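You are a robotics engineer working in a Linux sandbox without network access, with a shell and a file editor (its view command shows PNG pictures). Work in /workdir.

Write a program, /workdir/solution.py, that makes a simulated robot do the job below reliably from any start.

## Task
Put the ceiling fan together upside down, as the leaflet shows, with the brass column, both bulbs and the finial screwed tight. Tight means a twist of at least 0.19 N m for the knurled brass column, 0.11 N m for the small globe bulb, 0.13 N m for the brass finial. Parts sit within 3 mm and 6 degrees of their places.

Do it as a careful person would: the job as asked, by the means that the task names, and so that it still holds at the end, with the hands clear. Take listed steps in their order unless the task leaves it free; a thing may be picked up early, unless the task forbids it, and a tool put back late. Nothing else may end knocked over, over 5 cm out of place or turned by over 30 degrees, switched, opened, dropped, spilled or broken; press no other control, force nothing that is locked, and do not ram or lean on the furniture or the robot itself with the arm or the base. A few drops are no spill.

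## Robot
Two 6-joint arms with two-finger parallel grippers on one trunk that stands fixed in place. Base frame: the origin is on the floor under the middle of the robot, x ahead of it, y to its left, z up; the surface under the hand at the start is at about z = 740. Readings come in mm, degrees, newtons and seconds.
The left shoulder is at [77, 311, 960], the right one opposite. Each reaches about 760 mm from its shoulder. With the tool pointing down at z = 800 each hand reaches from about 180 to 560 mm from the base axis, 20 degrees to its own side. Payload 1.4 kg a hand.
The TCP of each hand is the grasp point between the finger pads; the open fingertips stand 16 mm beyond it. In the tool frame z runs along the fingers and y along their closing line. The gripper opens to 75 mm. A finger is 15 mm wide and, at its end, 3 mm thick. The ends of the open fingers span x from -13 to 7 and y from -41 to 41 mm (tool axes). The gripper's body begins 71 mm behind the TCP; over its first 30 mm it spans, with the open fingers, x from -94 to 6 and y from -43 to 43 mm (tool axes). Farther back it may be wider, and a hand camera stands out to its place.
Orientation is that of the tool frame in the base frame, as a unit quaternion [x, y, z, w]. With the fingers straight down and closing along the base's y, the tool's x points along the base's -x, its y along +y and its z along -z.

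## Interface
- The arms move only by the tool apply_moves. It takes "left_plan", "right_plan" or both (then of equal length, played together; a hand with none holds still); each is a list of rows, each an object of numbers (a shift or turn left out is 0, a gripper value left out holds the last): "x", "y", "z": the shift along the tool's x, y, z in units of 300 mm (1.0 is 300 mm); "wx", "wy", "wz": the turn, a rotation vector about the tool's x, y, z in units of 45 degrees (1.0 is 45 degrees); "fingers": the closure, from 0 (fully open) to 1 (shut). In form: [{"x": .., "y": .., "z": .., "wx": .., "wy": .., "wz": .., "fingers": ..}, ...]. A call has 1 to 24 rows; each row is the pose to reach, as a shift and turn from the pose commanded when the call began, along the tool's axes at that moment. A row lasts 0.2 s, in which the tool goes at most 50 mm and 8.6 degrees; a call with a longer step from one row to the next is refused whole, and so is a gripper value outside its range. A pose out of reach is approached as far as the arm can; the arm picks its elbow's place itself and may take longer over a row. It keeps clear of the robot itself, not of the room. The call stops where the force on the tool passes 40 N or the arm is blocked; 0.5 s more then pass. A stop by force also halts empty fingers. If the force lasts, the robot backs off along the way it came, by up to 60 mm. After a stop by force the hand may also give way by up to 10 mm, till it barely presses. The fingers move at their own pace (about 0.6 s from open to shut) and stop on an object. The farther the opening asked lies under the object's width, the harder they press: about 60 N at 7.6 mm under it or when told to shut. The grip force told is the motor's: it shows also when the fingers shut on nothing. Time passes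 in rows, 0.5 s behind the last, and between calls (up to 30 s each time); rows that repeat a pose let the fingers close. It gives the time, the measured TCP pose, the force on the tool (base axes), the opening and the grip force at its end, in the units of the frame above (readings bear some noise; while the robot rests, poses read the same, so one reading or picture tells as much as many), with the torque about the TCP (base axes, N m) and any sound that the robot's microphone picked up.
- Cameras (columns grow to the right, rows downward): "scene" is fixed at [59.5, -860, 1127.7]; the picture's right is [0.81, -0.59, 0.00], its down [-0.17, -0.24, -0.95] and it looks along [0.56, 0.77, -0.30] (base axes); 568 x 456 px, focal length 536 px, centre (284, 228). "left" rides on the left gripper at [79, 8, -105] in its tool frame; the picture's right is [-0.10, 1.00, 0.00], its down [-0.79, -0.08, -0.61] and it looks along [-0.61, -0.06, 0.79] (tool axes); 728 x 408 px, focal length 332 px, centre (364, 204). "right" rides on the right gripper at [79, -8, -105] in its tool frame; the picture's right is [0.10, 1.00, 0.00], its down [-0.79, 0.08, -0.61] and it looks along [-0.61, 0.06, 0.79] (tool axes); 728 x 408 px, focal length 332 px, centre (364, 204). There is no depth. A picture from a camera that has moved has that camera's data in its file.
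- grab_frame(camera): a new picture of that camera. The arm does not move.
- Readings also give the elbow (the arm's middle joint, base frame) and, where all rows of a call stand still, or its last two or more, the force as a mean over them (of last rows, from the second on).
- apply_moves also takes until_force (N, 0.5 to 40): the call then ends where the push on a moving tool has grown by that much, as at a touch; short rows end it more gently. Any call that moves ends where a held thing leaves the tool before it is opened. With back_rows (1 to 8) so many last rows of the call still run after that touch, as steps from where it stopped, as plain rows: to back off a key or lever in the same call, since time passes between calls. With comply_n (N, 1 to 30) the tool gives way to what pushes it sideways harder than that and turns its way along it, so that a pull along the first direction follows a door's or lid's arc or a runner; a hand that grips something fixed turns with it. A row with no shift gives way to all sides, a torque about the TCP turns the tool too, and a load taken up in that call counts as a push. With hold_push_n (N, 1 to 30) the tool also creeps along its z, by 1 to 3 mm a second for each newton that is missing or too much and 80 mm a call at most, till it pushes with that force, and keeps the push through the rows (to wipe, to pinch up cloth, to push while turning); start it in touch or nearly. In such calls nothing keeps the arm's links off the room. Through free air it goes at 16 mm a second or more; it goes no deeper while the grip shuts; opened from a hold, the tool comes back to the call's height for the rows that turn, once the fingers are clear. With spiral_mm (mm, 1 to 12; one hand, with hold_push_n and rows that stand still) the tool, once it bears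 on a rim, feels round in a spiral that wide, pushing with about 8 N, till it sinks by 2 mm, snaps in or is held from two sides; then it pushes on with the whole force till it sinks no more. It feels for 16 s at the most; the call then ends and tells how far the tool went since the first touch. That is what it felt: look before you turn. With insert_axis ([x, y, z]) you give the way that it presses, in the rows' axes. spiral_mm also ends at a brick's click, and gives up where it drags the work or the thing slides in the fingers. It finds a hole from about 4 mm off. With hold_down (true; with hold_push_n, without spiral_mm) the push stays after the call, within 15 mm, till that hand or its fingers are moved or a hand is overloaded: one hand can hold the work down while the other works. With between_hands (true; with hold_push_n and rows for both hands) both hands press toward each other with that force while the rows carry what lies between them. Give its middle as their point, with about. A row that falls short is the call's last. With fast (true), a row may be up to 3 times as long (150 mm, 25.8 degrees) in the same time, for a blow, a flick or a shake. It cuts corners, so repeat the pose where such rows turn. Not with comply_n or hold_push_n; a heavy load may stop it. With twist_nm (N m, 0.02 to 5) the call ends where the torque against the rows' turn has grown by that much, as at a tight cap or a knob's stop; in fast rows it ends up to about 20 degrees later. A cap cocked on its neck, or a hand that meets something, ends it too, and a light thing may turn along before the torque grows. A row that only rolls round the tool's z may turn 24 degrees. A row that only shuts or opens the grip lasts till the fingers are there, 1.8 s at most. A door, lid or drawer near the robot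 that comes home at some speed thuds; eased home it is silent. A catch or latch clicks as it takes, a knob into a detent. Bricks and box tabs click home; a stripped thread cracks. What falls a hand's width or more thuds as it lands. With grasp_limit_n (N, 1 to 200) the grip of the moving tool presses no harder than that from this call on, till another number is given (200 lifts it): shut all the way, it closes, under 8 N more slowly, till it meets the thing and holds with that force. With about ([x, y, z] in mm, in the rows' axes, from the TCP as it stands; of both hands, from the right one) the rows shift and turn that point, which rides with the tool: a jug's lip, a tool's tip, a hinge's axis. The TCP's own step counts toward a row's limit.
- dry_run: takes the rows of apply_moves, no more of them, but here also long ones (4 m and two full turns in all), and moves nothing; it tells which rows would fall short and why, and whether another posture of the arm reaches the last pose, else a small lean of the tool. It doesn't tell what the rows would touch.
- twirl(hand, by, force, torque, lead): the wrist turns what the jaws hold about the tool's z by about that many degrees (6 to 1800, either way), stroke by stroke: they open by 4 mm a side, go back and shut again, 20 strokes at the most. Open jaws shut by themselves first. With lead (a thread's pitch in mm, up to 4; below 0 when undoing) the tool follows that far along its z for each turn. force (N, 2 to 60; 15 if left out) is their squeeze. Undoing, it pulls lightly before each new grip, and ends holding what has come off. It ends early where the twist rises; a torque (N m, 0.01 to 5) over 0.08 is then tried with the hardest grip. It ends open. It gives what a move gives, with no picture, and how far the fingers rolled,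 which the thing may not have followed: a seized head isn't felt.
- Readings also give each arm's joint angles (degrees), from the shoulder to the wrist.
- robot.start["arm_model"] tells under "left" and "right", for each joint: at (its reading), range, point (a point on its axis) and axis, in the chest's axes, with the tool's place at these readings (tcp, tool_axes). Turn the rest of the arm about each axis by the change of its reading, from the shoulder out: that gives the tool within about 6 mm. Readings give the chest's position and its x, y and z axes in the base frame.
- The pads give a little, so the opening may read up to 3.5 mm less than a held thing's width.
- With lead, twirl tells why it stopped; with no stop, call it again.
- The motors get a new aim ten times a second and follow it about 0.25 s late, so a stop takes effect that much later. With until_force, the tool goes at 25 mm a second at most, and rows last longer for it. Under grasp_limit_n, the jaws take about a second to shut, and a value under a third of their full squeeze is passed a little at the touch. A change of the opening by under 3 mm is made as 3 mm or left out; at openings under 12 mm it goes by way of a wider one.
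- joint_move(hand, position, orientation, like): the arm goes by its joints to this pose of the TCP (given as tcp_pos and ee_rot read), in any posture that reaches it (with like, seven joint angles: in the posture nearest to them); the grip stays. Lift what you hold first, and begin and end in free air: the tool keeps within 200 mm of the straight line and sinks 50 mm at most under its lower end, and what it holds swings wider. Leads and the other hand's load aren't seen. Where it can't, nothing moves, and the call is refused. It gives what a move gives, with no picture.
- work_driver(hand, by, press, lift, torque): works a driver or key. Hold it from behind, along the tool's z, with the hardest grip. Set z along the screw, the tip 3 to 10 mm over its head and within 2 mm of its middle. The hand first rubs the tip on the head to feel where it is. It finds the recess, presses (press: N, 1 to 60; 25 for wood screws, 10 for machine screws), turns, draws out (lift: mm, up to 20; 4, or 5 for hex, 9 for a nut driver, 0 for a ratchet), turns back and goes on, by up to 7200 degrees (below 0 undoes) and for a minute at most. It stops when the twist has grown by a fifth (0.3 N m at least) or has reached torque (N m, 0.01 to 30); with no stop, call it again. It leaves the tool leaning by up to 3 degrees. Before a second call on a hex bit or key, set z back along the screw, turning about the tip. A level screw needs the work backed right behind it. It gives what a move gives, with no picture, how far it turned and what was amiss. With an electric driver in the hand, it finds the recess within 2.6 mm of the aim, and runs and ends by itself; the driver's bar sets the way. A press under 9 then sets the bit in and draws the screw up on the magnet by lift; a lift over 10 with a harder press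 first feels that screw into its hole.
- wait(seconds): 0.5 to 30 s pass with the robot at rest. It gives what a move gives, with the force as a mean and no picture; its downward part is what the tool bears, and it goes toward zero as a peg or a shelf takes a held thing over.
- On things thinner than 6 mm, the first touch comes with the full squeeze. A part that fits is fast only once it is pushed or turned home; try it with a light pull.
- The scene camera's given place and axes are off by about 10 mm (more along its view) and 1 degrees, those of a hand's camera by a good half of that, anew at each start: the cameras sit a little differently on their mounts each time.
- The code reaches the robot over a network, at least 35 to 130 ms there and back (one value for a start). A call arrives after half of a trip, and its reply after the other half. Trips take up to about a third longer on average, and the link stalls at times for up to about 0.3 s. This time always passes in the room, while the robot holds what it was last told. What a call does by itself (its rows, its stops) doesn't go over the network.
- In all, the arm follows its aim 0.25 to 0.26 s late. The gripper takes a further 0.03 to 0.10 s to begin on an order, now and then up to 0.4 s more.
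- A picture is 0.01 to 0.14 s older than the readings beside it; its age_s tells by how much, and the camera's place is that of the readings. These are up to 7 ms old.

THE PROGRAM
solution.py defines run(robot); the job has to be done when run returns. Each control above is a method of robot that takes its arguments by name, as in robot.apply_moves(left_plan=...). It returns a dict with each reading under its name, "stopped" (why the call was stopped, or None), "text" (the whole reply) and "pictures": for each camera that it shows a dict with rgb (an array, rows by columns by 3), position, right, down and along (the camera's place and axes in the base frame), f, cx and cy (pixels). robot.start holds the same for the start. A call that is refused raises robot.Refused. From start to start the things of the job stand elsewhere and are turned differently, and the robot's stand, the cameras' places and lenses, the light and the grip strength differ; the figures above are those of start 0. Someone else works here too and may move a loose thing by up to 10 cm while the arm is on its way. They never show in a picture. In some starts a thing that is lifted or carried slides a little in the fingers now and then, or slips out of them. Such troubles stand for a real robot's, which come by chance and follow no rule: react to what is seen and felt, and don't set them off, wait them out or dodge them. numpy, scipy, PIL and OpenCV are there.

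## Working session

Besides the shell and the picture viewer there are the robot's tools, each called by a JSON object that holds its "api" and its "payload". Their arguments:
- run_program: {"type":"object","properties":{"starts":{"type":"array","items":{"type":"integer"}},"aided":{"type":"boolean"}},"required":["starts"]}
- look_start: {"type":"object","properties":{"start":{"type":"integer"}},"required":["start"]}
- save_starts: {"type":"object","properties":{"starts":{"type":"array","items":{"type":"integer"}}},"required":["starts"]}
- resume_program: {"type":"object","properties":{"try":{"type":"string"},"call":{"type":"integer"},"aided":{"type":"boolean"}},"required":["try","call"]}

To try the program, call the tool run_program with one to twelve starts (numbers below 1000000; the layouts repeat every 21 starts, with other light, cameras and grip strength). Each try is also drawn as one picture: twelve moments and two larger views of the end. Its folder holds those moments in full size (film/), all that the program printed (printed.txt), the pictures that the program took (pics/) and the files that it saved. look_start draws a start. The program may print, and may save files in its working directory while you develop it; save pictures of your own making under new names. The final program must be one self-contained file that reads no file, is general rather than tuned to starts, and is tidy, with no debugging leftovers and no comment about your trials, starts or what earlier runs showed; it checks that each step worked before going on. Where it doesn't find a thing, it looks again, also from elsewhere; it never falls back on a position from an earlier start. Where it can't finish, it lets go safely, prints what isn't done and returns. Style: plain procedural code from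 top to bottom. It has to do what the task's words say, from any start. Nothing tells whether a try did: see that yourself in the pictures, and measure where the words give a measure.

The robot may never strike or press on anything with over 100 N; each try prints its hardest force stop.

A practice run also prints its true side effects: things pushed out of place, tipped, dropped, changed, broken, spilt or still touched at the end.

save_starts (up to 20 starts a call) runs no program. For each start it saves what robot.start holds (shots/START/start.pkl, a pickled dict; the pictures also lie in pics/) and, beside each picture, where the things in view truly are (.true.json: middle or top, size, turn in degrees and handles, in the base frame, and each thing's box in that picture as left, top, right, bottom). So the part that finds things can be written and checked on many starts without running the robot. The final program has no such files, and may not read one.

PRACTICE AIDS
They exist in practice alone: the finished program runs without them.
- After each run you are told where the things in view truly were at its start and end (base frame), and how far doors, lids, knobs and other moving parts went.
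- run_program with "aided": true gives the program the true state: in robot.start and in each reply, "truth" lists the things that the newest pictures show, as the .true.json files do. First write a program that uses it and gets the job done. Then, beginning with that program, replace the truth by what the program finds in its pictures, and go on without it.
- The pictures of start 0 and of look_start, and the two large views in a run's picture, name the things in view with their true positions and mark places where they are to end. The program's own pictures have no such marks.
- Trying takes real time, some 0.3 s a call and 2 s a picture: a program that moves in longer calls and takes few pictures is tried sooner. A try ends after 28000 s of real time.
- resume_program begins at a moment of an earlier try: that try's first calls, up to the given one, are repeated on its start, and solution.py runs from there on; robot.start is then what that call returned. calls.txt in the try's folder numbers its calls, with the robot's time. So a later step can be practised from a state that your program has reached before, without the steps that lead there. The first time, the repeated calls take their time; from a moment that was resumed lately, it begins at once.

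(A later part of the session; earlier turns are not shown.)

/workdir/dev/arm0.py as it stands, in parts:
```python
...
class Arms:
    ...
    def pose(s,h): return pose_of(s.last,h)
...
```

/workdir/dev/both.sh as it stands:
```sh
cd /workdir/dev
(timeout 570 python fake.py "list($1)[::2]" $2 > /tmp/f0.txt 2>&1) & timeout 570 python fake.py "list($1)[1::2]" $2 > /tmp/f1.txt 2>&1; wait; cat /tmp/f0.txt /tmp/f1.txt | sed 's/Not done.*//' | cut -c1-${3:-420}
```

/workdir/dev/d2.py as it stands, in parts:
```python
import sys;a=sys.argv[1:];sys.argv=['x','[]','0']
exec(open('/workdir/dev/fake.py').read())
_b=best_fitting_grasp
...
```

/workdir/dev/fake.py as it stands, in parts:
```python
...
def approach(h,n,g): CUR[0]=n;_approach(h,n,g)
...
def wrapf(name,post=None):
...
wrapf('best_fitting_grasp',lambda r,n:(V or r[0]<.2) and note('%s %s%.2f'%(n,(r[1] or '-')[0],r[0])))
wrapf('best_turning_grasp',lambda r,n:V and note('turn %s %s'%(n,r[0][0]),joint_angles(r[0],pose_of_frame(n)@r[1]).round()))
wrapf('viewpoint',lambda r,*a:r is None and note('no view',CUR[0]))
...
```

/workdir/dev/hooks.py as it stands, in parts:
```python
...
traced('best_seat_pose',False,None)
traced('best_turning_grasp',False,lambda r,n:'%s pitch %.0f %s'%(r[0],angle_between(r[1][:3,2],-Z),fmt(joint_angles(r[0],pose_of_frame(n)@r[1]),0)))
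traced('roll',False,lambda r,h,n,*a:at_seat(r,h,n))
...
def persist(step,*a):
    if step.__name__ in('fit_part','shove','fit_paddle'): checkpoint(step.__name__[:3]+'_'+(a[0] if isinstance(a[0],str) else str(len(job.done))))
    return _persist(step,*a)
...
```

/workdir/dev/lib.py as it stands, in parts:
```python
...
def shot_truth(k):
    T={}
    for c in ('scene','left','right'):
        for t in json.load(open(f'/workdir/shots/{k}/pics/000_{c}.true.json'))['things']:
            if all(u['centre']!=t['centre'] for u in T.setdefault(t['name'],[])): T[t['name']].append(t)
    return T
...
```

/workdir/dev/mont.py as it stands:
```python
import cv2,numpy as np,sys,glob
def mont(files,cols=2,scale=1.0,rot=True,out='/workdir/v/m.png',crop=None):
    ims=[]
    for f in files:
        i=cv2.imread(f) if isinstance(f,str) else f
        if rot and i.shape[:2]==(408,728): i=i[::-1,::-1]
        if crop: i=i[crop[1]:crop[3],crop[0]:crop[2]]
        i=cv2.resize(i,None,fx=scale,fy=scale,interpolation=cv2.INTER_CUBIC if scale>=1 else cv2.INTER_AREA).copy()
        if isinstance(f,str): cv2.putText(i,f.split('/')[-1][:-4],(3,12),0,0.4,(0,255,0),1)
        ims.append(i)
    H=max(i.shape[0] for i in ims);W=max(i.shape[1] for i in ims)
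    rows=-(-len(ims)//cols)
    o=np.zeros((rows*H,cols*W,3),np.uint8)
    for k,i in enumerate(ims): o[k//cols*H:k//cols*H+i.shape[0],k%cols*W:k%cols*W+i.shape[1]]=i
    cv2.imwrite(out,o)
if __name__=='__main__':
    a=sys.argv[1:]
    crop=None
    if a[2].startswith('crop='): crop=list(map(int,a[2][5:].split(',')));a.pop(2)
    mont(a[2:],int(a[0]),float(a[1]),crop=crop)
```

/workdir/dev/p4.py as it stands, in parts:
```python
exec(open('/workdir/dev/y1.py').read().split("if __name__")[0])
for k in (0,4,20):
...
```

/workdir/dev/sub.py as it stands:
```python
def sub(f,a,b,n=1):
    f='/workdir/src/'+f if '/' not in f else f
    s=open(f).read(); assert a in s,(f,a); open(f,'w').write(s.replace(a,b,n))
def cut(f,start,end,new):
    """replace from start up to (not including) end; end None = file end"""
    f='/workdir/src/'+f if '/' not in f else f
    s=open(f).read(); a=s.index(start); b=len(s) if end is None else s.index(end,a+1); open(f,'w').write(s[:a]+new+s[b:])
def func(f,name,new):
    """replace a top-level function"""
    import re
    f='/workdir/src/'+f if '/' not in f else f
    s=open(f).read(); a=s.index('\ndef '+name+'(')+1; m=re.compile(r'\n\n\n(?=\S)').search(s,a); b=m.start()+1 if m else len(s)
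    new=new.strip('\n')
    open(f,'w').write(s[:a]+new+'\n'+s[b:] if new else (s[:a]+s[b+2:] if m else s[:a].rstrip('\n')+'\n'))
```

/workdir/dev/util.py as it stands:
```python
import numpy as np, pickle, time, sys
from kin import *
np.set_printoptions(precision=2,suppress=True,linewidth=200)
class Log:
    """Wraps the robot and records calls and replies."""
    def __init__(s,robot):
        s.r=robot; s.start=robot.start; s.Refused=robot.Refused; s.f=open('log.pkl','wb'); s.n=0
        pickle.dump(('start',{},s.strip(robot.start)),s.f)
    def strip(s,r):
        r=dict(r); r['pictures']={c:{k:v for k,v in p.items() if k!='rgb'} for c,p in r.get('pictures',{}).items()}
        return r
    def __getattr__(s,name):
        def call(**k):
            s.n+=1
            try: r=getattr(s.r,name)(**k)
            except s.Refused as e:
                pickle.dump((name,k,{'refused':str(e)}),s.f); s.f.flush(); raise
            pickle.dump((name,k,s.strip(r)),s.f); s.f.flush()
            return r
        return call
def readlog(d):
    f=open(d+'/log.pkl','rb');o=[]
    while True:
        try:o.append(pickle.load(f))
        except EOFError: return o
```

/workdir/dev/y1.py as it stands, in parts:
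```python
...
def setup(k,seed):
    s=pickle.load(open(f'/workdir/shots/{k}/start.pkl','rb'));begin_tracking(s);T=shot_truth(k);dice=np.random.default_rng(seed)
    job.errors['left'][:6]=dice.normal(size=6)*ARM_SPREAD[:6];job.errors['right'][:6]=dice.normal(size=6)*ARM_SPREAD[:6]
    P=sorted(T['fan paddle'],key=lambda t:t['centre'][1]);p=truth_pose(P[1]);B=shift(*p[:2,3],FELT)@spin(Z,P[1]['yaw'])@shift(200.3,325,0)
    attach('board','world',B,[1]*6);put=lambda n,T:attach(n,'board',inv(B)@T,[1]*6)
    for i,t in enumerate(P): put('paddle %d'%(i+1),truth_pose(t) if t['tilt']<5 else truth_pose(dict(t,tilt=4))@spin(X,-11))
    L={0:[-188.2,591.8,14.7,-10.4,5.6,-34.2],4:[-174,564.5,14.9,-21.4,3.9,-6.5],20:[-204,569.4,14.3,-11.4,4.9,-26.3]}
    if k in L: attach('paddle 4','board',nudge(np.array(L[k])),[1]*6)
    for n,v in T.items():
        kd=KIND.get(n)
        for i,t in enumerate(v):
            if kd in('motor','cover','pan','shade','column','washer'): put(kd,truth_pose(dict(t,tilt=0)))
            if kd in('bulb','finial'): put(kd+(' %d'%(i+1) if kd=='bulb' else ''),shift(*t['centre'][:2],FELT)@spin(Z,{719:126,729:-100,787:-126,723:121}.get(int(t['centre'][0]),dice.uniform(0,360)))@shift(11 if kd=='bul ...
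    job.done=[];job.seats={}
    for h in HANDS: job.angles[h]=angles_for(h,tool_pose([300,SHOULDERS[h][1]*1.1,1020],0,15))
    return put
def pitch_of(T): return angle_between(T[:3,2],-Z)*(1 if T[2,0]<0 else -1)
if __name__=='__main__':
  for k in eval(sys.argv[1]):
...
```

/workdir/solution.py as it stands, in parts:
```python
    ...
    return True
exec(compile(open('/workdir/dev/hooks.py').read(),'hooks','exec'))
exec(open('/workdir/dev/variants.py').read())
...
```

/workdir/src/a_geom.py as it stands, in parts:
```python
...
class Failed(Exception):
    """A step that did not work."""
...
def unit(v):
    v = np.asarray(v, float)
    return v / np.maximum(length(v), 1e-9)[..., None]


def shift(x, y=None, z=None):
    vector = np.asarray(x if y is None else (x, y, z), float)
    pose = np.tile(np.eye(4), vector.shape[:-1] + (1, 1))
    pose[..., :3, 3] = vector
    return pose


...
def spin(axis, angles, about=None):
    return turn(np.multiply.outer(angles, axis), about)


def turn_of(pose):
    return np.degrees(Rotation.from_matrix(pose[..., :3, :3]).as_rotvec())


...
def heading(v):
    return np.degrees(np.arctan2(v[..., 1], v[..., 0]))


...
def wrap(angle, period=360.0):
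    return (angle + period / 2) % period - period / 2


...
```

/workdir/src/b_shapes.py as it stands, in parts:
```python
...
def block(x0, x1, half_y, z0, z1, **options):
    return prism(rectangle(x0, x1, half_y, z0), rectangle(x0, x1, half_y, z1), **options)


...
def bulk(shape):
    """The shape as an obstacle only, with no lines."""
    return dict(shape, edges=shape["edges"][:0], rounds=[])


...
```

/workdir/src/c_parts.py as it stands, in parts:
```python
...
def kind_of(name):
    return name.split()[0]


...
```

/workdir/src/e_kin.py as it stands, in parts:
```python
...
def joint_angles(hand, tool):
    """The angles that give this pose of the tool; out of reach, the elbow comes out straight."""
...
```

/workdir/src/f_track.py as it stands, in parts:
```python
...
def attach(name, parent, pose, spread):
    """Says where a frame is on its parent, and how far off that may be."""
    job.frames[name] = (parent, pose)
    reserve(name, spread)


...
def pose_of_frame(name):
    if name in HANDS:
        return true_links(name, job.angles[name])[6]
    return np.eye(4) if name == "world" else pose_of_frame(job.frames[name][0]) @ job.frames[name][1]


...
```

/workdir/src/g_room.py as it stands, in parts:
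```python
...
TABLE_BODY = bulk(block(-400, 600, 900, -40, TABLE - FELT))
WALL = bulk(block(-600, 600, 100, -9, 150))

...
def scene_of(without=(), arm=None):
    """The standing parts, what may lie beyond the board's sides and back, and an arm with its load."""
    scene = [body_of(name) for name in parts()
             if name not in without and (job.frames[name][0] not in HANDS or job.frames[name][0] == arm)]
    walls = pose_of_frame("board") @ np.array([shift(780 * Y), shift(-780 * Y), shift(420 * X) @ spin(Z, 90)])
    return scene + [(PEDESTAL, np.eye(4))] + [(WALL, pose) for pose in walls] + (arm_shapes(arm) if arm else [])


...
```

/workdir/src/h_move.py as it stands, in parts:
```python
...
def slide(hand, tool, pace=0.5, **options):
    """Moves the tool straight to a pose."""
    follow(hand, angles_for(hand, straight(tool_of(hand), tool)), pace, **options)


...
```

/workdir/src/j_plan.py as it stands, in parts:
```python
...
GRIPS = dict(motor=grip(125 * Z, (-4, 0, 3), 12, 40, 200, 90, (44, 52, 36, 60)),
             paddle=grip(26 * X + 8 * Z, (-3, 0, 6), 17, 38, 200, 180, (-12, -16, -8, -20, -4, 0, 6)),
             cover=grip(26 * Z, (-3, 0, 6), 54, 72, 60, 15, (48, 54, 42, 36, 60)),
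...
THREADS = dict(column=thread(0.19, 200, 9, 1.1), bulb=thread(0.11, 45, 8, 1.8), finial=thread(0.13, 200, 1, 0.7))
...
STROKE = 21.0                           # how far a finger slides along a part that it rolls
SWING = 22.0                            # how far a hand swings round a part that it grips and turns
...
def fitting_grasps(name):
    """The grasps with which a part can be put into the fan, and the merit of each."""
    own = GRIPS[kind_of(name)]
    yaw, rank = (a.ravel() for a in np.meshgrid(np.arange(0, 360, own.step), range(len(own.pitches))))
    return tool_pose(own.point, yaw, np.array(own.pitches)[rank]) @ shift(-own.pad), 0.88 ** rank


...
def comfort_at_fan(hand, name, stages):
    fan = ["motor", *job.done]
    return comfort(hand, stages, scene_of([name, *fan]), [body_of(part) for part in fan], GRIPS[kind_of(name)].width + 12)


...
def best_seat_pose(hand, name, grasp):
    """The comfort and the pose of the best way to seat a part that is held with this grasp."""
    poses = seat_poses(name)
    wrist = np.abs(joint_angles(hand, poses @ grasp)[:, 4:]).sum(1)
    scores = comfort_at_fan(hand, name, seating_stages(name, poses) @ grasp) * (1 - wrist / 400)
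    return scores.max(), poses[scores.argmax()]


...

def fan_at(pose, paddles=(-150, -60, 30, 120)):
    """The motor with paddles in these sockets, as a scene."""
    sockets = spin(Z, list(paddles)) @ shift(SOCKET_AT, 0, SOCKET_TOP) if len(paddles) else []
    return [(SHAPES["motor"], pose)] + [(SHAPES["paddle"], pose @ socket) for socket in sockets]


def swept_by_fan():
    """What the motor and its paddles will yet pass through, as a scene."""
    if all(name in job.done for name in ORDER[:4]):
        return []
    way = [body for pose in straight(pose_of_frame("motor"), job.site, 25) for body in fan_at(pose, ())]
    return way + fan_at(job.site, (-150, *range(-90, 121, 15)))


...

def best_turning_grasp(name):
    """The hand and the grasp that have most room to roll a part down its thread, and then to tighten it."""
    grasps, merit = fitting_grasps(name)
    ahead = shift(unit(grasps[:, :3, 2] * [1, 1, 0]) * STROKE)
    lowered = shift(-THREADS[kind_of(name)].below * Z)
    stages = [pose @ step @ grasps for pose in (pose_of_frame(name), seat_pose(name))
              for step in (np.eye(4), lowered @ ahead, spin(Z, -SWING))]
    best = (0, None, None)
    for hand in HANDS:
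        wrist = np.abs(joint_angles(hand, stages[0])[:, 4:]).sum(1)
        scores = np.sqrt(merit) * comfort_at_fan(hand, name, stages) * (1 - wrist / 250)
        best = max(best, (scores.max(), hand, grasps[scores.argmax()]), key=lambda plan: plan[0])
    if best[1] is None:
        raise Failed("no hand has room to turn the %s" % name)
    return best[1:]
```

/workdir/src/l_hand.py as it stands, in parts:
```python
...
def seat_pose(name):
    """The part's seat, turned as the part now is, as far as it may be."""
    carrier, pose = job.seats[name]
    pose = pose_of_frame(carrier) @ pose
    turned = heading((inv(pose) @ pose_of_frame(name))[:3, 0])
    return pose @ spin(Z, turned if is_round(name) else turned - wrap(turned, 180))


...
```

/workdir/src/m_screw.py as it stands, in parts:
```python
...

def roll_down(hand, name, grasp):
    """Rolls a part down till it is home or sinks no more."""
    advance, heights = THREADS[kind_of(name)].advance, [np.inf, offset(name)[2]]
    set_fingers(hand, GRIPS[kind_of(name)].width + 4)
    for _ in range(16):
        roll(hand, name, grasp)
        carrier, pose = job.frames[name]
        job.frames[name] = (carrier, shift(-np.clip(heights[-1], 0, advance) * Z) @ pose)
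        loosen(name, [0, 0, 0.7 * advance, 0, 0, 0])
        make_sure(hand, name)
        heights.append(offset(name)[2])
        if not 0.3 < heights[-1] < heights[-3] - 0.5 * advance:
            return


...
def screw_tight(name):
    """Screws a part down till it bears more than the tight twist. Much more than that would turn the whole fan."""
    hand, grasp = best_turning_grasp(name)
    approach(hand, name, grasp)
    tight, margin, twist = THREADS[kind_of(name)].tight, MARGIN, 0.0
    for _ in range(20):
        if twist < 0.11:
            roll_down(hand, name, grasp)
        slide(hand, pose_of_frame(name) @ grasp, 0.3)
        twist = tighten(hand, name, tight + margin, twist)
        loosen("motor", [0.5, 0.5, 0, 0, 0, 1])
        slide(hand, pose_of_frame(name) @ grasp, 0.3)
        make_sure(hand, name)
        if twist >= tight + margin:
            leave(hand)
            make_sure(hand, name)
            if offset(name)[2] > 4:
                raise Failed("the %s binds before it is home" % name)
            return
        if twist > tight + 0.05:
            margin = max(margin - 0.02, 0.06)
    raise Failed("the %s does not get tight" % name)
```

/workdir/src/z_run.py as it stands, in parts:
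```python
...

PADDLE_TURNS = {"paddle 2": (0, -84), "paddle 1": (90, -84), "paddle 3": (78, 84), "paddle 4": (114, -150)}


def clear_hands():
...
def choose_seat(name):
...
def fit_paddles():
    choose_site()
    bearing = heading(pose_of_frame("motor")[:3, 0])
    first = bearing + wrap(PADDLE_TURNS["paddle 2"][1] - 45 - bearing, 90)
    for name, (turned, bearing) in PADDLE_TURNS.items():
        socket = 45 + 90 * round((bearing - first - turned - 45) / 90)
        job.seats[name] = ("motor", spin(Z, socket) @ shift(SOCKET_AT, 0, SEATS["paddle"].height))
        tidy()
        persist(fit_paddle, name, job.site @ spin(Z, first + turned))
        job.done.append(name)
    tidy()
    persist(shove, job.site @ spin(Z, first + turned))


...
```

View /workdir/v/m.png

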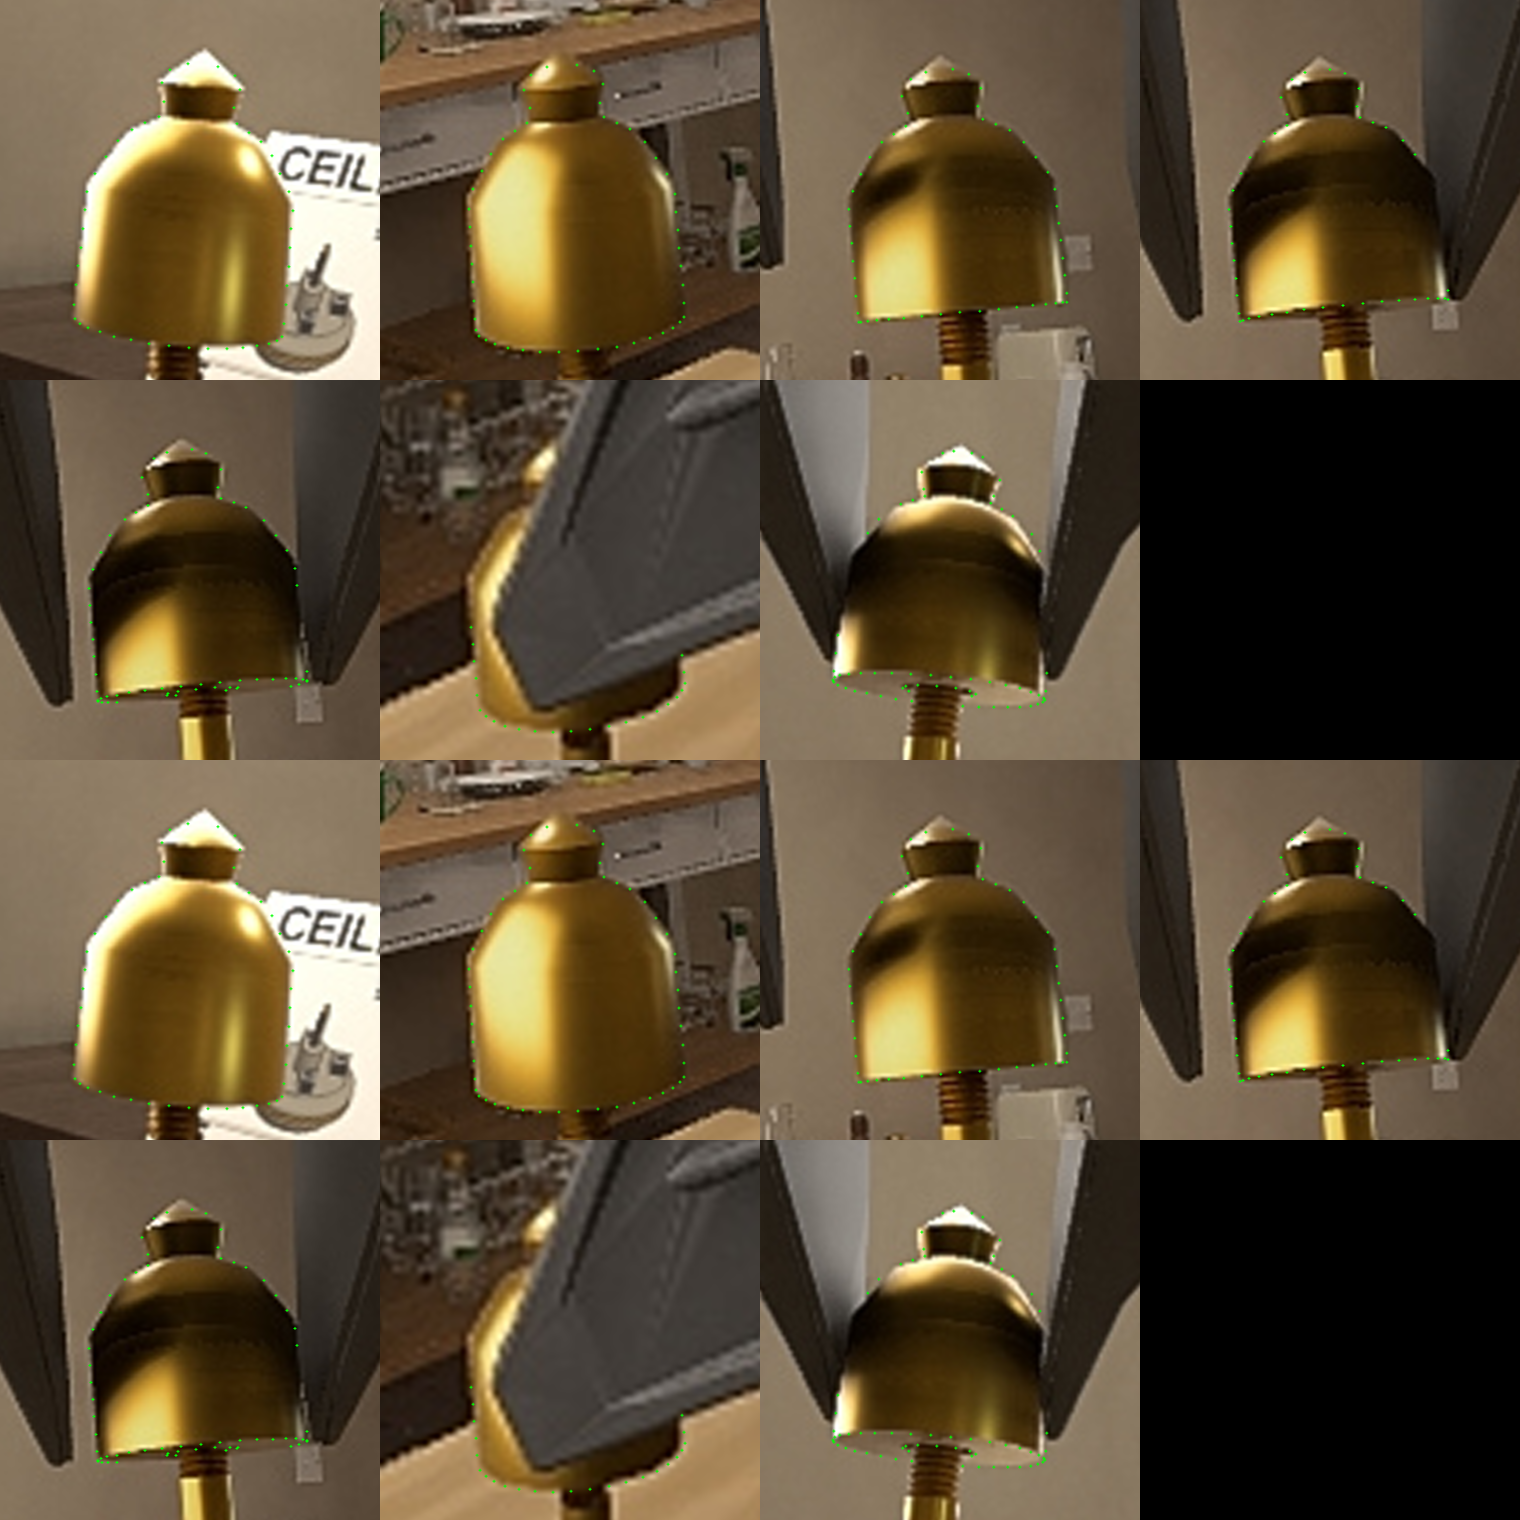

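```bash
cd /workdir; ls runs/014_start21 runs/014_start21/pics | head -30; cd dev; python - <<'E'
from lib import *
ims=[]
for r in (21,25,41):
    fs=sorted(glob.glob('/workdir/runs/014_start%d/pics/*left.png'%r))
    ims+=[cv2.imread(fs[min(3,len(fs)-1)])[::-1,::-1].copy()]
    ims+=[cv2.resize(cv2.imread('/workdir/shots/%d/pics/000_scene.png'%(r%21))[60:380],(728,408))]
mont(ims,2,.8,rot=False)
E
```

```text
runs/014_start21:
calls.txt
film
film.png
log.pkl
moves.pkl
pics
printed.txt
solution.py

runs/014_start21/pics:
000_left.json
000_left.png
000_right.json
000_right.png
000_scene.json
000_scene.png
005_left.json
005_left.png
007_left.json
007_left.png
010_left.json
010_left.png
012_left.json
012_left.png
015_right.json
015_right.png
017_right.json
017_right.png
020_right.json
```

View /workdir/v/m.png

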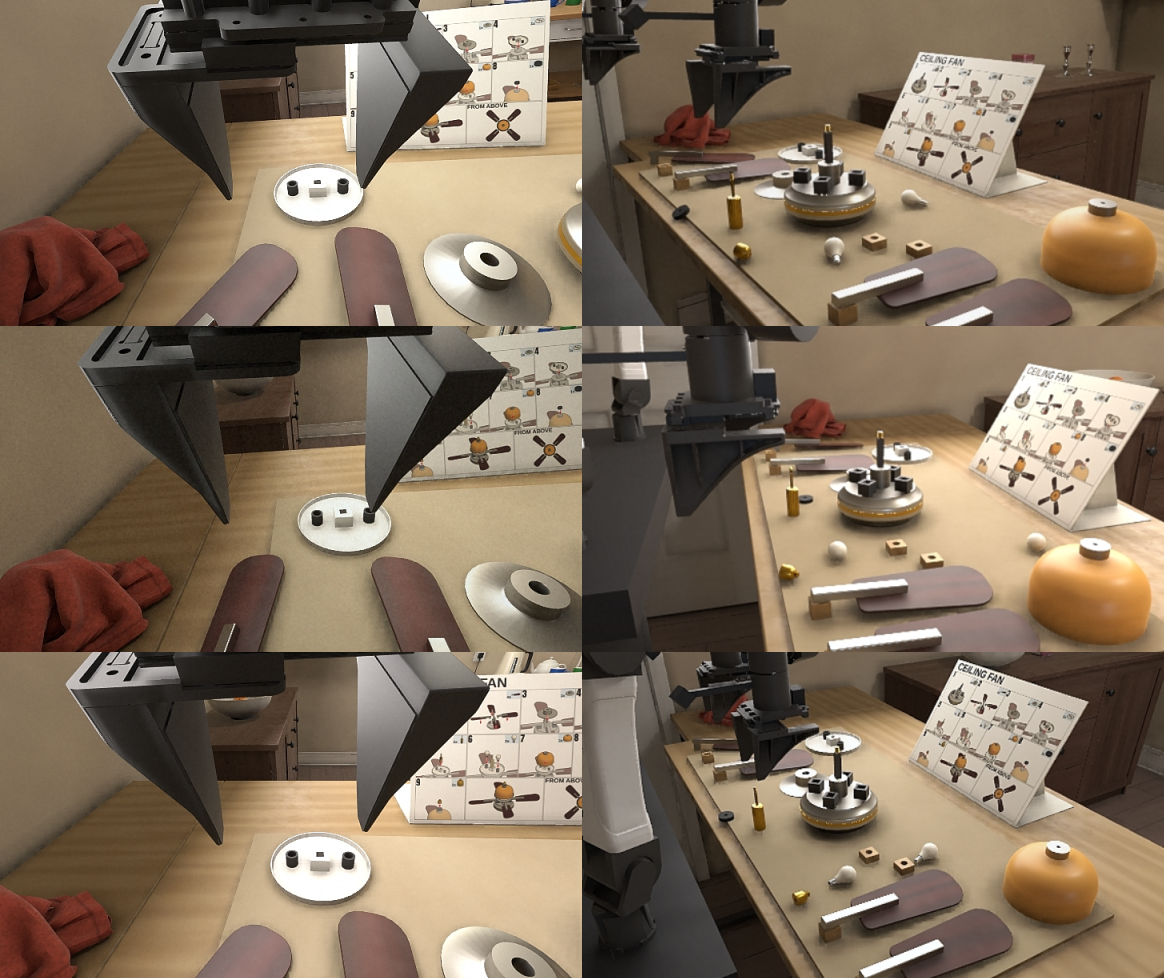

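```bash
cd /workdir/dev; python - <<'E'
from sub import *
sub('g_room.py','WALL = bulk(block(-600, 600, 100, -9, 150))','WALL = bulk(block(-600, 600, 100, -9, 95))')
sub('g_room.py','shift(780 * Y), shift(-780 * Y)','shift(795 * Y), shift(-795 * Y)')
sub('j_plan.py','(-12, -16, -8, -20, -4, 0, 6)','(-12, -16, -8, -20, -4, 0, 6, 13, 20)')
E
for s in 0 1 2; do timeout 500 python fake.py "[0,4]" $s 2>&1 | cut -c1-500; done
```

```text
Stopped, as no hand has room to turn the bulb 1. Not done: bulb 1, bulb 2, shade, washer, finial.
0 robot 774 s, cpu 20 s: column->[456 432]^ | B1->[ 364 -232] | B2->[ 364 -375] | washer->[501 417]^ | finial->[396 392]^ | P2 stand [-12 -12   0] | P1 stand [-12 -12   0] | P4 stand [ 12  36 -12] | P4 -0.00 | P4->[628 260] | P4 l0.19 | B1 r0.15 | FAILED best_turning_grasp no hand has room to turn the B1
Stopped, as no hand has room to turn the bulb 1. Not done: bulb 1, bulb 2, shade, washer, finial.
4 robot 694 s, cpu 15 s: column->[476 382]^ | B1->[ 373 -169] | B2->[ 414 -399] | washer->[561 387]^ | P1 stand [ 0  0 -4] | P1 r0.17 | P4 stand [-24  24  -4] | P4 l0.05 | B1 r0.09 | FAILED best_turning_grasp no hand has room to turn the B1
Stopped, as no hand has room to turn the bulb 1. Not done: bulb 1, bulb 2, shade, washer, finial.
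0 robot 779 s, cpu 20 s: column->[456 432]^ | B1->[ 364 -214] | B2->[ 364 -394] | washer->[501 417]^ | finial->[ 396 -268]^ | P4 stand [ 12  36 -12] | P4 -0.00 | P4->[628 260] | P4 l0.19 | B1 r0.15 | FAILED best_turning_grasp no hand has room to turn the B1
Stopped, as no hand has room to turn the bulb 1. Not done: bulb 1, bulb 2, shade, washer, finial.
4 robot 732 s, cpu 18 s: column->[476 382]^ | B1->[ 373 -169] | B2->[ 414 -399] | washer->[561 387]^ | P1 stand [  0 -12   0] | P4 stand [-24  24  -4] | P4 l0.04 | B1 r0.09 | FAILED best_turning_grasp no hand has room to turn the B1
Stopped, as no hand has room to turn the bulb 1. Not done: bulb 1, bulb 2, shade, washer, finial.
0 robot 751 s, cpu 20 s: column->[456 432]^ | B1->[ 364 -214] | B2->[ 404 -301] | washer->[501 417]^ | finial->[ 396 -388]^ | P4 -0.00 | P4->[628 260] | P4 l0.19 | no view P4 | B1 r0.15 | FAILED best_turning_grasp no hand has room to turn the B1
Stopped, as no hand has room to turn the bulb 1. Not done: bulb 1, bulb 2, shade, washer, finial.
4 robot 700 s, cpu 15 s: column->[476 382]^ | B2->[ 390 -113] | washer->[561 387]^ | P1 stand [-12 -12   0] | P3 stand [-12  12   0] | P4 stand [-24  24  -8] | P4 l0.02 | B1 r0.07 | FAILED best_turning_grasp no hand has room to turn the B1
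```

```bash
cd /workdir/dev; cat > b1.py <<'E'
exec(open('/workdir/dev/y1.py').read().split("if __name__")[0])
put=setup(int(sys.argv[1]),0);job.last_seen={};job.shunned=[]
for n in NAMES[1:]: del job.frames[n]
for rot in eval(sys.argv[2]):
  job.done=[]
  put('motor',shift(478,0,749)@spin(Z,-15+rot))
  for i in range(4): attach('paddle %d'%(i+1),'motor',spin(Z,45+90*i)@shift(52,0,86),[1]*6);job.done.append('paddle %d'%(i+1))
  for n in ('cover','pan','column'): choose_seat(n);attach(n,*job.seats[n],[1]*6);job.done.append(n)
  for n in ('bulb 1','bulb 2'):
    choose_seat(n);attach(n,job.seats[n][0],shift(6*Z)@job.seats[n][1],[1]*6)
    G,m=fitting_grasps(n);ahead=shift(unit(G[:,:3,2]*[1,1,0])*STROKE);low=shift(-8*Z)
    for h in HANDS:
        st=[pose@step@G for pose in (pose_of_frame(n),seat_pose(n)) for step in (np.eye(4),low@ahead,spin(Z,-SWING))]
        c=np.array([comfort_at_fan(h,n,[s]) for s in st]);yaw=heading(st[0][:,:3,1])-90
        print(rot,n,pose_of_frame(n)[:2,3].round(),h,'each',c.max(1).round(2),'all',c.min(0).max().round(2),[(int(wrap(yaw[k])),int(pitch_of(st[0][k])),c[:,k].round(1).tolist()) for k in np.argsort(-c.sum(0))[:2]])
        print('      seat',[round(best_seat_pose(h,n,G[k])[0],2) for k in range(0,len(G),24)])
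    attach(n,*job.seats[n],[1]*6);job.done.append(n)
  for n in ('bulb 1','bulb 2'): del job.frames[n]
E
python b1.py 4 "[0,15,30,-15]"
```

```text
0 bulb 1 [490.  45.] left each [1. 1. 1. 1. 1. 1.] all 0.05 [(-74, 58, [1.0, 0.0, 1.0, 1.0, 0.0, 1.0]), (-60, 58, [1.0, 0.0, 1.0, 1.0, 0.0, 1.0])]
      seat [np.float64(0.89), np.float64(0.93), np.float64(0.89), np.float64(0.98), np.float64(0.85)]
0 bulb 1 [490.  45.] right each [0.83 0.07 0.68 0.81 0.05 0.6 ] all 0.0 [(-30, 70, [0.8, 0.1, 0.0, 0.8, 0.0, 0.0]), (-30, 64, [0.7, 0.0, 0.0, 0.6, 0.0, 0.0])]
      seat [np.float64(0.09), np.float64(0.17), np.float64(0.07), np.float64(0.17), np.float64(0.0)]
0 bulb 2 [466. -45.] left each [1.   0.07 1.   1.   0.05 1.  ] all 0.05 [(30, 70, [1.0, 0.0, 1.0, 1.0, 0.0, 1.0]), (30, 64, [1.0, 0.0, 0.9, 1.0, 0.0, 0.9])]
      seat [np.float64(0.46), np.float64(0.54), np.float64(0.29), np.float64(0.64), np.float64(0.17)]
0 bulb 2 [466. -45.] right each [1. 1. 1. 1. 1. 1.] all 1.0 [(75, 58, [1.0, 1.0, 1.0, 1.0, 1.0, 1.0]), (90, 58, [1.0, 1.0, 1.0, 1.0, 1.0, 1.0])]
      seat [np.float64(0.94), np.float64(0.99), np.float64(0.92), np.float64(0.99), np.float64(0.9)]
15 bulb 1 [478.  47.] left each [1. 1. 1. 1. 1. 1.] all 1.0 [(-75, 58, [1.0, 1.0, 1.0, 1.0, 1.0, 1.0]), (-75, 63, [1.0, 1.0, 1.0, 1.0, 1.0, 1.0])]
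      seat [np.float64(0.96), np.float64(0.99), np.float64(0.96), np.float64(0.99), np.float64(0.92)]
15 bulb 1 [478.  47.] right each [1.   0.07 1.   1.   0.05 1.  ] all 0.0 [(0, 70, [0.6, 0.0, 1.0, 0.5, 0.0, 1.0]), (0, 64, [0.6, 0.0, 0.9, 0.4, 0.0, 0.8])]
      seat [np.float64(0.36), np.float64(0.51), np.float64(0.15), np.float64(0.52), np.float64(0.21)]
15 bulb 2 [478. -47.] left each [1.   0.07 1.   1.   0.05 1.  ] all 0.05 [(30, 70, [1.0, 0.0, 0.7, 1.0, 0.0, 0.6]), (30, 64, [1.0, 0.0, 0.6, 1.0, 0.0, 0.5])]
      seat [np.float64(0.28), np.float64(0.39), np.float64(0.12), np.float64(0.44), np.float64(0.0)]
15 bulb 2 [478. -47.] right each [1. 1. 1. 1. 1. 1.] all 1.0 [(90, 58, [1.0, 1.0, 1.0, 1.0, 1.0, 1.0]), (75, 58, [1.0, 1.0, 1.0, 1.0, 1.0, 1.0])]
      seat [np.float64(0.87), np.float64(0.91), np.float64(0.85), np.float64(0.92), np.float64(0.83)]
30 bulb 1 [466.  45.] left each [1. 1. 1. 1. 1. 1.] all 1.0 [(-75, 58, [1.0, 1.0, 1.0, 1.0, 1.0, 1.0]), (-60, 58, [1.0, 1.0, 1.0, 1.0, 1.0, 1.0])]
      seat [np.float64(0.99), np.float64(0.99), np.float64(0.99), np.float64(0.99), np.float64(0.99)]
30 bulb 1 [466.  45.] right each [1.   0.07 1.   1.   0.05 1.  ] all 0.05 [(0, 70, [0.8, 0.1, 1.0, 0.8, 0.0, 1.0]), (0, 63, [0.7, 0.0, 1.0, 0.6, 0.0, 1.0])]
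      seat [np.float64(0.55), np.float64(0.67), np.float64(0.44), np.float64(0.79), np.float64(0.23)]
30 bulb 2 [490. -45.] left each [0.83 0.07 0.69 0.81 0.05 0.62] all 0.05 [(30, 70, [0.8, 0.1, 0.4, 0.8, 0.0, 0.4]), (30, 64, [0.7, 0.0, 0.3, 0.6, 0.0, 0.2])]
      seat [np.float64(0.03), np.float64(0.1), np.float64(0.0), np.float64(0.07), np.float64(0.0)]
30 bulb 2 [490. -45.] right each [1. 1. 1. 1. 1. 1.] all 1.0 [(90, 58, [1.0, 1.0, 1.0, 1.0, 1.0, 1.0]), (90, 64, [1.0, 1.0, 1.0, 1.0, 1.0, 1.0])]
      seat [np.float64(0.79), np.float64(0.84), np.float64(0.78), np.float64(0.86), np.float64(0.76)]
-15 bulb 1 [502.  41.] left each [1. 1. 1. 1. 1. 1.] all 0.05 [(-75, 58, [1.0, 0.0, 1.0, 1.0, 0.0, 1.0]), (-75, 64, [1.0, 0.0, 1.0, 1.0, 0.0, 1.0])]
      seat [np.float64(0.82), np.float64(0.86), np.float64(0.82), np.float64(0.91), np.float64(0.66)]
-15 bulb 1 [502.  41.] right each [0.59 0.   0.35 0.47 0.   0.35] all 0.0 [(-30, 70, [0.6, 0.0, 0.0, 0.5, 0.0, 0.0]), (-30, 64, [0.6, 0.0, 0.0, 0.4, 0.0, 0.0])]
      seat [np.float64(0.0), np.float64(0.0), np.float64(0.0), np.float64(0.0), np.float64(0.0)]
-15 bulb 2 [454. -41.] left each [1.   0.07 1.   1.   0.05 1.  ] all 0.05 [(30, 58, [1.0, 0.0, 1.0, 1.0, 0.0, 1.0]), (30, 64, [1.0, 0.0, 1.0, 1.0, 0.0, 1.0])]
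      seat [np.float64(0.62), np.float64(0.7), np.float64(0.48), np.float64(0.73), np.float64(0.34)]
-15 bulb 2 [454. -41.] right each [1. 1. 1. 1. 1. 1.] all 1.0 [(59, 58, [1.0, 1.0, 1.0, 1.0, 1.0, 1.0]), (75, 58, [1.0, 1.0, 1.0, 1.0, 1.0, 1.0])]
      seat [np.float64(0.98), np.float64(0.98), np.float64(0.97), np.float64(0.98), np.float64(0.97)]
```

View /workdir/start0/pics/000_scene.png

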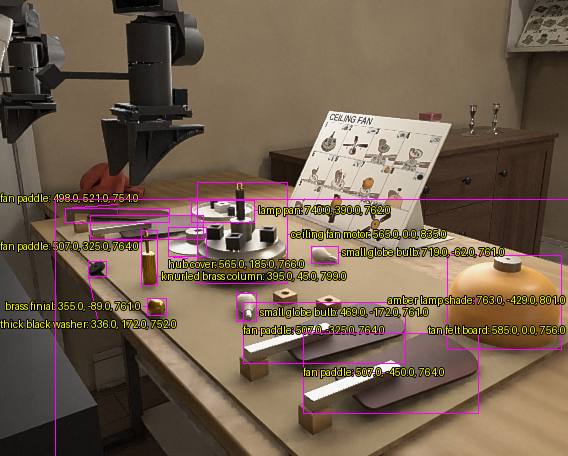

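```bash
cd /workdir; ls start0 start0/pics; cat start0/pics/000_scene.json | cut -c1-1500; cd dev; python - <<'E'
from lib import *
for k in range(21):
    T=shot_truth(k);print(k,[(n,[t['yaw'] for t in T.get(n,[])]) for n in ('ceiling fan motor','lamp pan')],end='; ')
E
```

```text
start0:
pics

start0/pics:
000_left.json
000_left.png
000_right.json
000_right.png
000_scene.json
000_scene.png
{"position": [59.5, -860.0, 1127.7], "right": [0.8099, -0.5865, 0.0], "down": [-0.1746, -0.2411, -0.9547], "along": [0.5599, 0.7732, -0.2977], "f": 536.5, "cx": 284.0, "cy": 228.0, "age_s": 0.079}
0 [('ceiling fan motor', [-90.0]), ('lamp pan', [-90.0])]; 1 [('ceiling fan motor', [-90.0]), ('lamp pan', [-90.0])]; 2 [('ceiling fan motor', [-90.0]), ('lamp pan', [91.0])]; 3 [('ceiling fan motor', [18.0]), ('lamp pan', [-89.0])]; 4 [('ceiling fan motor', [-90.0]), ('lamp pan', [-90.0])]; 5 [('ceiling fan motor', [-89.0]), ('lamp pan', [-89.0])]; 6 [('ceiling fan motor', [-90.0]), ('lamp pan', [-90.0])]; 7 [('ceiling fan motor', [-90.0]), ('lamp pan', [-90.0])]; 8 [('ceiling fan motor', [-88.0]), ('lamp pan', [-88.0])]; 9 [('ceiling fan motor', [-90.0]), ('lamp pan', [-90.0])]; 10 [('ceiling fan motor', [-89.0]), ('lamp pan', [-89.0])]; 11 [('ceiling fan motor', [-90.0]), ('lamp pan', [-90.0])]; 12 [('ceiling fan motor', [-89.0]), ('lamp pan', [-89.0])]; 13 [('ceiling fan motor', [-90.0]), ('lamp pan', [-90.0])]; 14 [('ceiling fan motor', [-90.0]), ('lamp pan', [-90.0])]; 15 [('ceiling fan motor', [-90.0]), ('lamp pan', [-90.0])]; 16 [('ceiling fan motor', [177.0]), ('lamp pan', [-90.0])]; 17 [('ceiling fan motor', [-90.0]), ('lamp pan', [-90.0])]; 18 [('ceiling fan motor', [-90.0]), ('lamp pan', [-90.0])]; 19 [('ceiling fan motor', [-90.0]), ('lamp pan', [-90.0])]; 20 [('ceiling fan motor',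 [-91.0]), ('lamp pan', [-91.0])]; 
```

```bash
cd /workdir/dev; python - <<'E'
from sub import *
sub('j_plan.py','def fan_at(pose, paddles=(-150, -60, 30, 120)):','def fan_at(pose, paddles=(-125, -35, 55, 145)):')
sub('j_plan.py','(-150, *range(-90, 121, 15))','(-150, -137, -125, *range(-95, 146, 15))')
sub('z_run.py','persist(shove, job.site @ spin(Z, first + turned))','persist(shove, job.site @ spin(Z, first + LAST_TURN))')
sub('z_run.py','"paddle 4": (114, -150)}\n','"paddle 4": (114, -150)}\nLAST_TURN = 139     # brings both lamps within good reach\n')
func('j_plan.py','best_turning_grasp','''
def best_turning_grasp(name):
    """The hand and the grasp that have most room to roll a part down its thread, and the grasp to tighten it."""
    grasps, merit = fitting_grasps(name)
    ahead = shift(unit(grasps[:, :3, 2] * [1, 1, 0]) * STROKE - THREADS[kind_of(name)].below * Z)
    best = (0, None, None, None)
    for hand in HANDS:
        wrist = np.abs(joint_angles(hand, pose_of_frame(name) @ grasps)[:, 4:]).sum(1)
        for back in (0, SWING):
            stages = [pose @ step @ grasps for pose in (pose_of_frame(name), seat_pose(name))
                      for step in (ahead, spin(Z, back), spin(Z, back - SWING))]
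            scores = np.sqrt(merit) * comfort_at_fan(hand, name, stages) * (1 - wrist / 250 - back / 200)
            found = (scores.max(), hand, grasps[scores.argmax()], spin(Z, back) @ grasps[scores.argmax()])
            best = max(best, found, key=lambda plan: plan[0])
    if best[1] is None:
        raise Failed("no hand has room to turn the %s" % name)
    return best[1:]
''')
sub('m_screw.py','    hand, grasp = best_turning_grasp(name)','    hand, rolling, gripping = best_turning_grasp(name)')
sub('m_screw.py','approach(hand, name, grasp)','approach(hand, name, rolling)')
sub('m_screw.py','''            roll_down(hand, name, grasp)
        slide(hand, pose_of_frame(name) @ grasp, 0.3)
''','''            roll_down(hand, name, rolling)
        slide(hand, pose_of_frame(name) @ gripping, 0.3)
''')
sub('m_screw.py','''        slide(hand, pose_of_frame(name) @ grasp, 0.3)
        make_sure''','''        slide(hand, pose_of_frame(name) @ rolling, 0.3)
        make_sure''')
sub('/workdir/dev/fake.py',"wrapf('best_turning_grasp'","_btg=best_turning_grasp\nwrapf('best_turning_grasp'")
sub('/workdir/dev/hooks.py',"'%s pitch %.0f %s'%(r[0],","'%s back %.0f pitch %.0f %s'%(r[0],turn_of(r[2]@inv(r[1]))[2],")
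E
bash both.sh "range(21)" 0 400
```

```text
0 robot 1174 s, cpu 24 s: column->[456 432]^ | B1->[ 391 -420] | washer->[501 417]^ | P2 stand [-12 -12   0] | P1 stand [-12 -12   0] | cover->[ 572 -412]^ | P4 stand [ 12  36 -12] | P4 -0.00 | P4->[610 197] | P4 l0.19 | B1 r0.08 | NEAR left shade -2.1 slide lower washer
2 robot 1177 s, cpu 21 s: column->[396 342]^ | B2->[ 414 -399] | B1->[ 445 -317] | washer->[ 561 -373]^ | cover->[ 512 -462]^ | P3 stand [-12  36   0] | P4 stand [ 0 12 -8] | B1 r0.10 | NEAR right shade -2.0 slide lower washer
4 robot 1160 s, cpu 28 s: B1->[ 402 -277] | B2->[ 414 -399] | washer->[481 387]^ | finial->[396 342]^ | P1 stand [ 0  0 -4] | P1 r0.17 | P4 stand [ 0  0 -8] | P4 l0.00 | P4->[507 217] | cover->[572 238]^ | B1 r0.11 | NEAR left shade -2.1 slide lower washer
6 robot 1064 s, cpu 26 s: column->[346 392]^ | B1->[ 314 -374] | finial->[346  12]^ | P2 stand [0 0 4] | P1 stand [0 0 4] | P3 stand [ 0  0 -4] | P4 stand [ 0  0 -4] | no view P4 | no view B1 | NEAR right shade -2.1 slide lower washer
8 robot 1088 s, cpu 19 s: B1->[ 329 -411] | washer->[339 377]^ | finial->[ 377 -287]^ | P4 stand [ 0  0 -4] | no view P4 | no view B1 | NEAR left shade -2.1 slide lower washer | finial r0.17
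10 robot 1150 s, cpu 28 s: column->[388 353]^ | B1->[ 417 -388] | B2->[ 468 -374] | washer->[ 565 -359]^ | finial->[ 541 -404]^ | P4 stand [ 0  0 -4] | no view P4 | no view B1 | B2 r0.17 | NEAR right shade -2.0 slide lower washer
12 robot 1090 s, cpu 30 s: column->[ 352 -390]^ | B2->[354 359] | B1->[ 409 -449] | no view P4 | no view B1 | B2 l0.03 | no view B2 | NEAR left shade -2.1 slide lower washer
14 robot 1178 s, cpu 21 s: LIMIT left -4.3 travel survey | column->[396 342]^ | B2->[ 414 -399] | B1->[ 417 -383] | washer->[ 561 -373]^ | cover->[ 512 -462]^ | P3 stand [-12  36   4] | P4 stand [ 0 12 -8] | P4 l0.18 | NEAR right shade -2.0 slide lower washer
16 robot 1136 s, cpu 27 s: column->[396 342]^ | B1->[ 363 -439] | finial->[ 396 -318]^ | P1 r0.10 | cover->[ 552 -442]^ | no view P4 | B2->[ 384 -185] | NEAR left shade -2.0 slide lower washer
18 robot 1136 s, cpu 26 s: column->[396 342]^ | B1->[ 414 -399] | washer->[ 501 -373]^ | cover->[ 592 -462]^ | P4 stand [ 0 12 -4] | no view P4 | B1 r0.19 | NEAR right shade -2.0 slide lower washer
20 robot 1101 s, cpu 28 s: B1->[ 309 -400] | washer->[420 408]^ | finial->[475 402]^ | B2->[ 369 -348] | P4 stand [ 0  0 -4] | no view P4 | no view B1 | NEAR left shade -2.1 slide lower washer
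1 robot 1164 s, cpu 24 s: column->[393 348]^ | B1->[ 362 -415] | finial->[ 393 -312]^ | B2->[ 432 -385] | washer->[ 518 -387]^ | P4 stand [ 0 12 -4] | no view P4 | cover->[529 324]^ | no view B1 | NEAR right shade -2.0 slide lower washer
3 robot 1118 s, cpu 28 s: column->[393 345]^ | B1->[ 423 -396] | B2->[ 517 -353] | P4 stand [ 0  0 -4] | no view P4 | cover->[529 323]^ | B1 r0.19 | no view B1 | NEAR left shade -2.1 slide lower washer
5 robot 1138 s, cpu 27 s: column->[386 343]^ | B1->[ 366 -439] | P2 stand [0 0 4] | B2->[ 438 -400] | washer->[ 563 -369]^ | P1 stand [0 0 4] | cover->[ 515 -459]^ | no view P4 | no view B1 | NEAR right shade -2.1 slide lower washer
7 robot 1149 s, cpu 26 s: column->[396 342]^ | B1->[ 363 -439] | B2->[ 453 -410] | washer->[ 561 -373]^ | P4 stand [ 0  0 -4] | no view P4 | cover->[532 298]^ | NEAR right shade -2.0 slide lower washer
9 robot 1138 s, cpu 22 s: column->[396 342]^ | B1->[ 365 -420] | finial->[ 396 -318]^ | B2->[ 424 -367] | P1 stand [  0 -12  -4] | P1 r0.12 | cover->[ 552 -462]^ | no view P4 | NEAR left shade -2.1 slide lower washer
11 robot 1169 s, cpu 29 s: column->[396 342]^ | B1->[ 365 -420] | finial->[ 396 -318]^ | P2 stand [12 12 -4] | B2->[ 467 -338] | washer->[ 501 -413]^ | P1 stand [  0 -12  -4] | P1 r0.05 | cover->[ 592 -462]^ | P4 stand [ 0  0 -4] | no view P4 | NEAR right shade -2.0 slide lower washer
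13 robot 1168 s, cpu 30 s: column->[396 342]^ | B1->[ 363 -439] | washer->[ 461 -373]^ | cover->[ 572 -462]^ | B2->[ 443 -547] | P4 stand [ 0  0 -4] | no view P4 | NEAR right shade -2.1 slide lower washer
15 robot 1121 s, cpu 33 s: column->[346 392]^ | B1->[ 360 -348] | finial->[346  12]^ | P4 stand [ 0  0 -4] | no view P4 | B2->[ 393 -268] | no view B1 | NEAR left shade -2.1 slide lower washer
17 robot 1066 s, cpu 23 s: column->[346 392]^ | B1->[ 360 -348] | P4 stand [ 0  0 -4] | no view P4 | B1 r0.18 | no view B1 | NEAR right shade -2.1 slide lower washer | finial l0.15
19 robot 1132 s, cpu 22 s: column->[396 342]^ | B1->[ 414 -399] | B2->[ 450 -450] | cover->[ 592 -462]^ | P4 stand [ 0 24  0] | no view P4 | B1 r0.19 | no view B1 | NEAR left shade -2.1 slide lower washer
```

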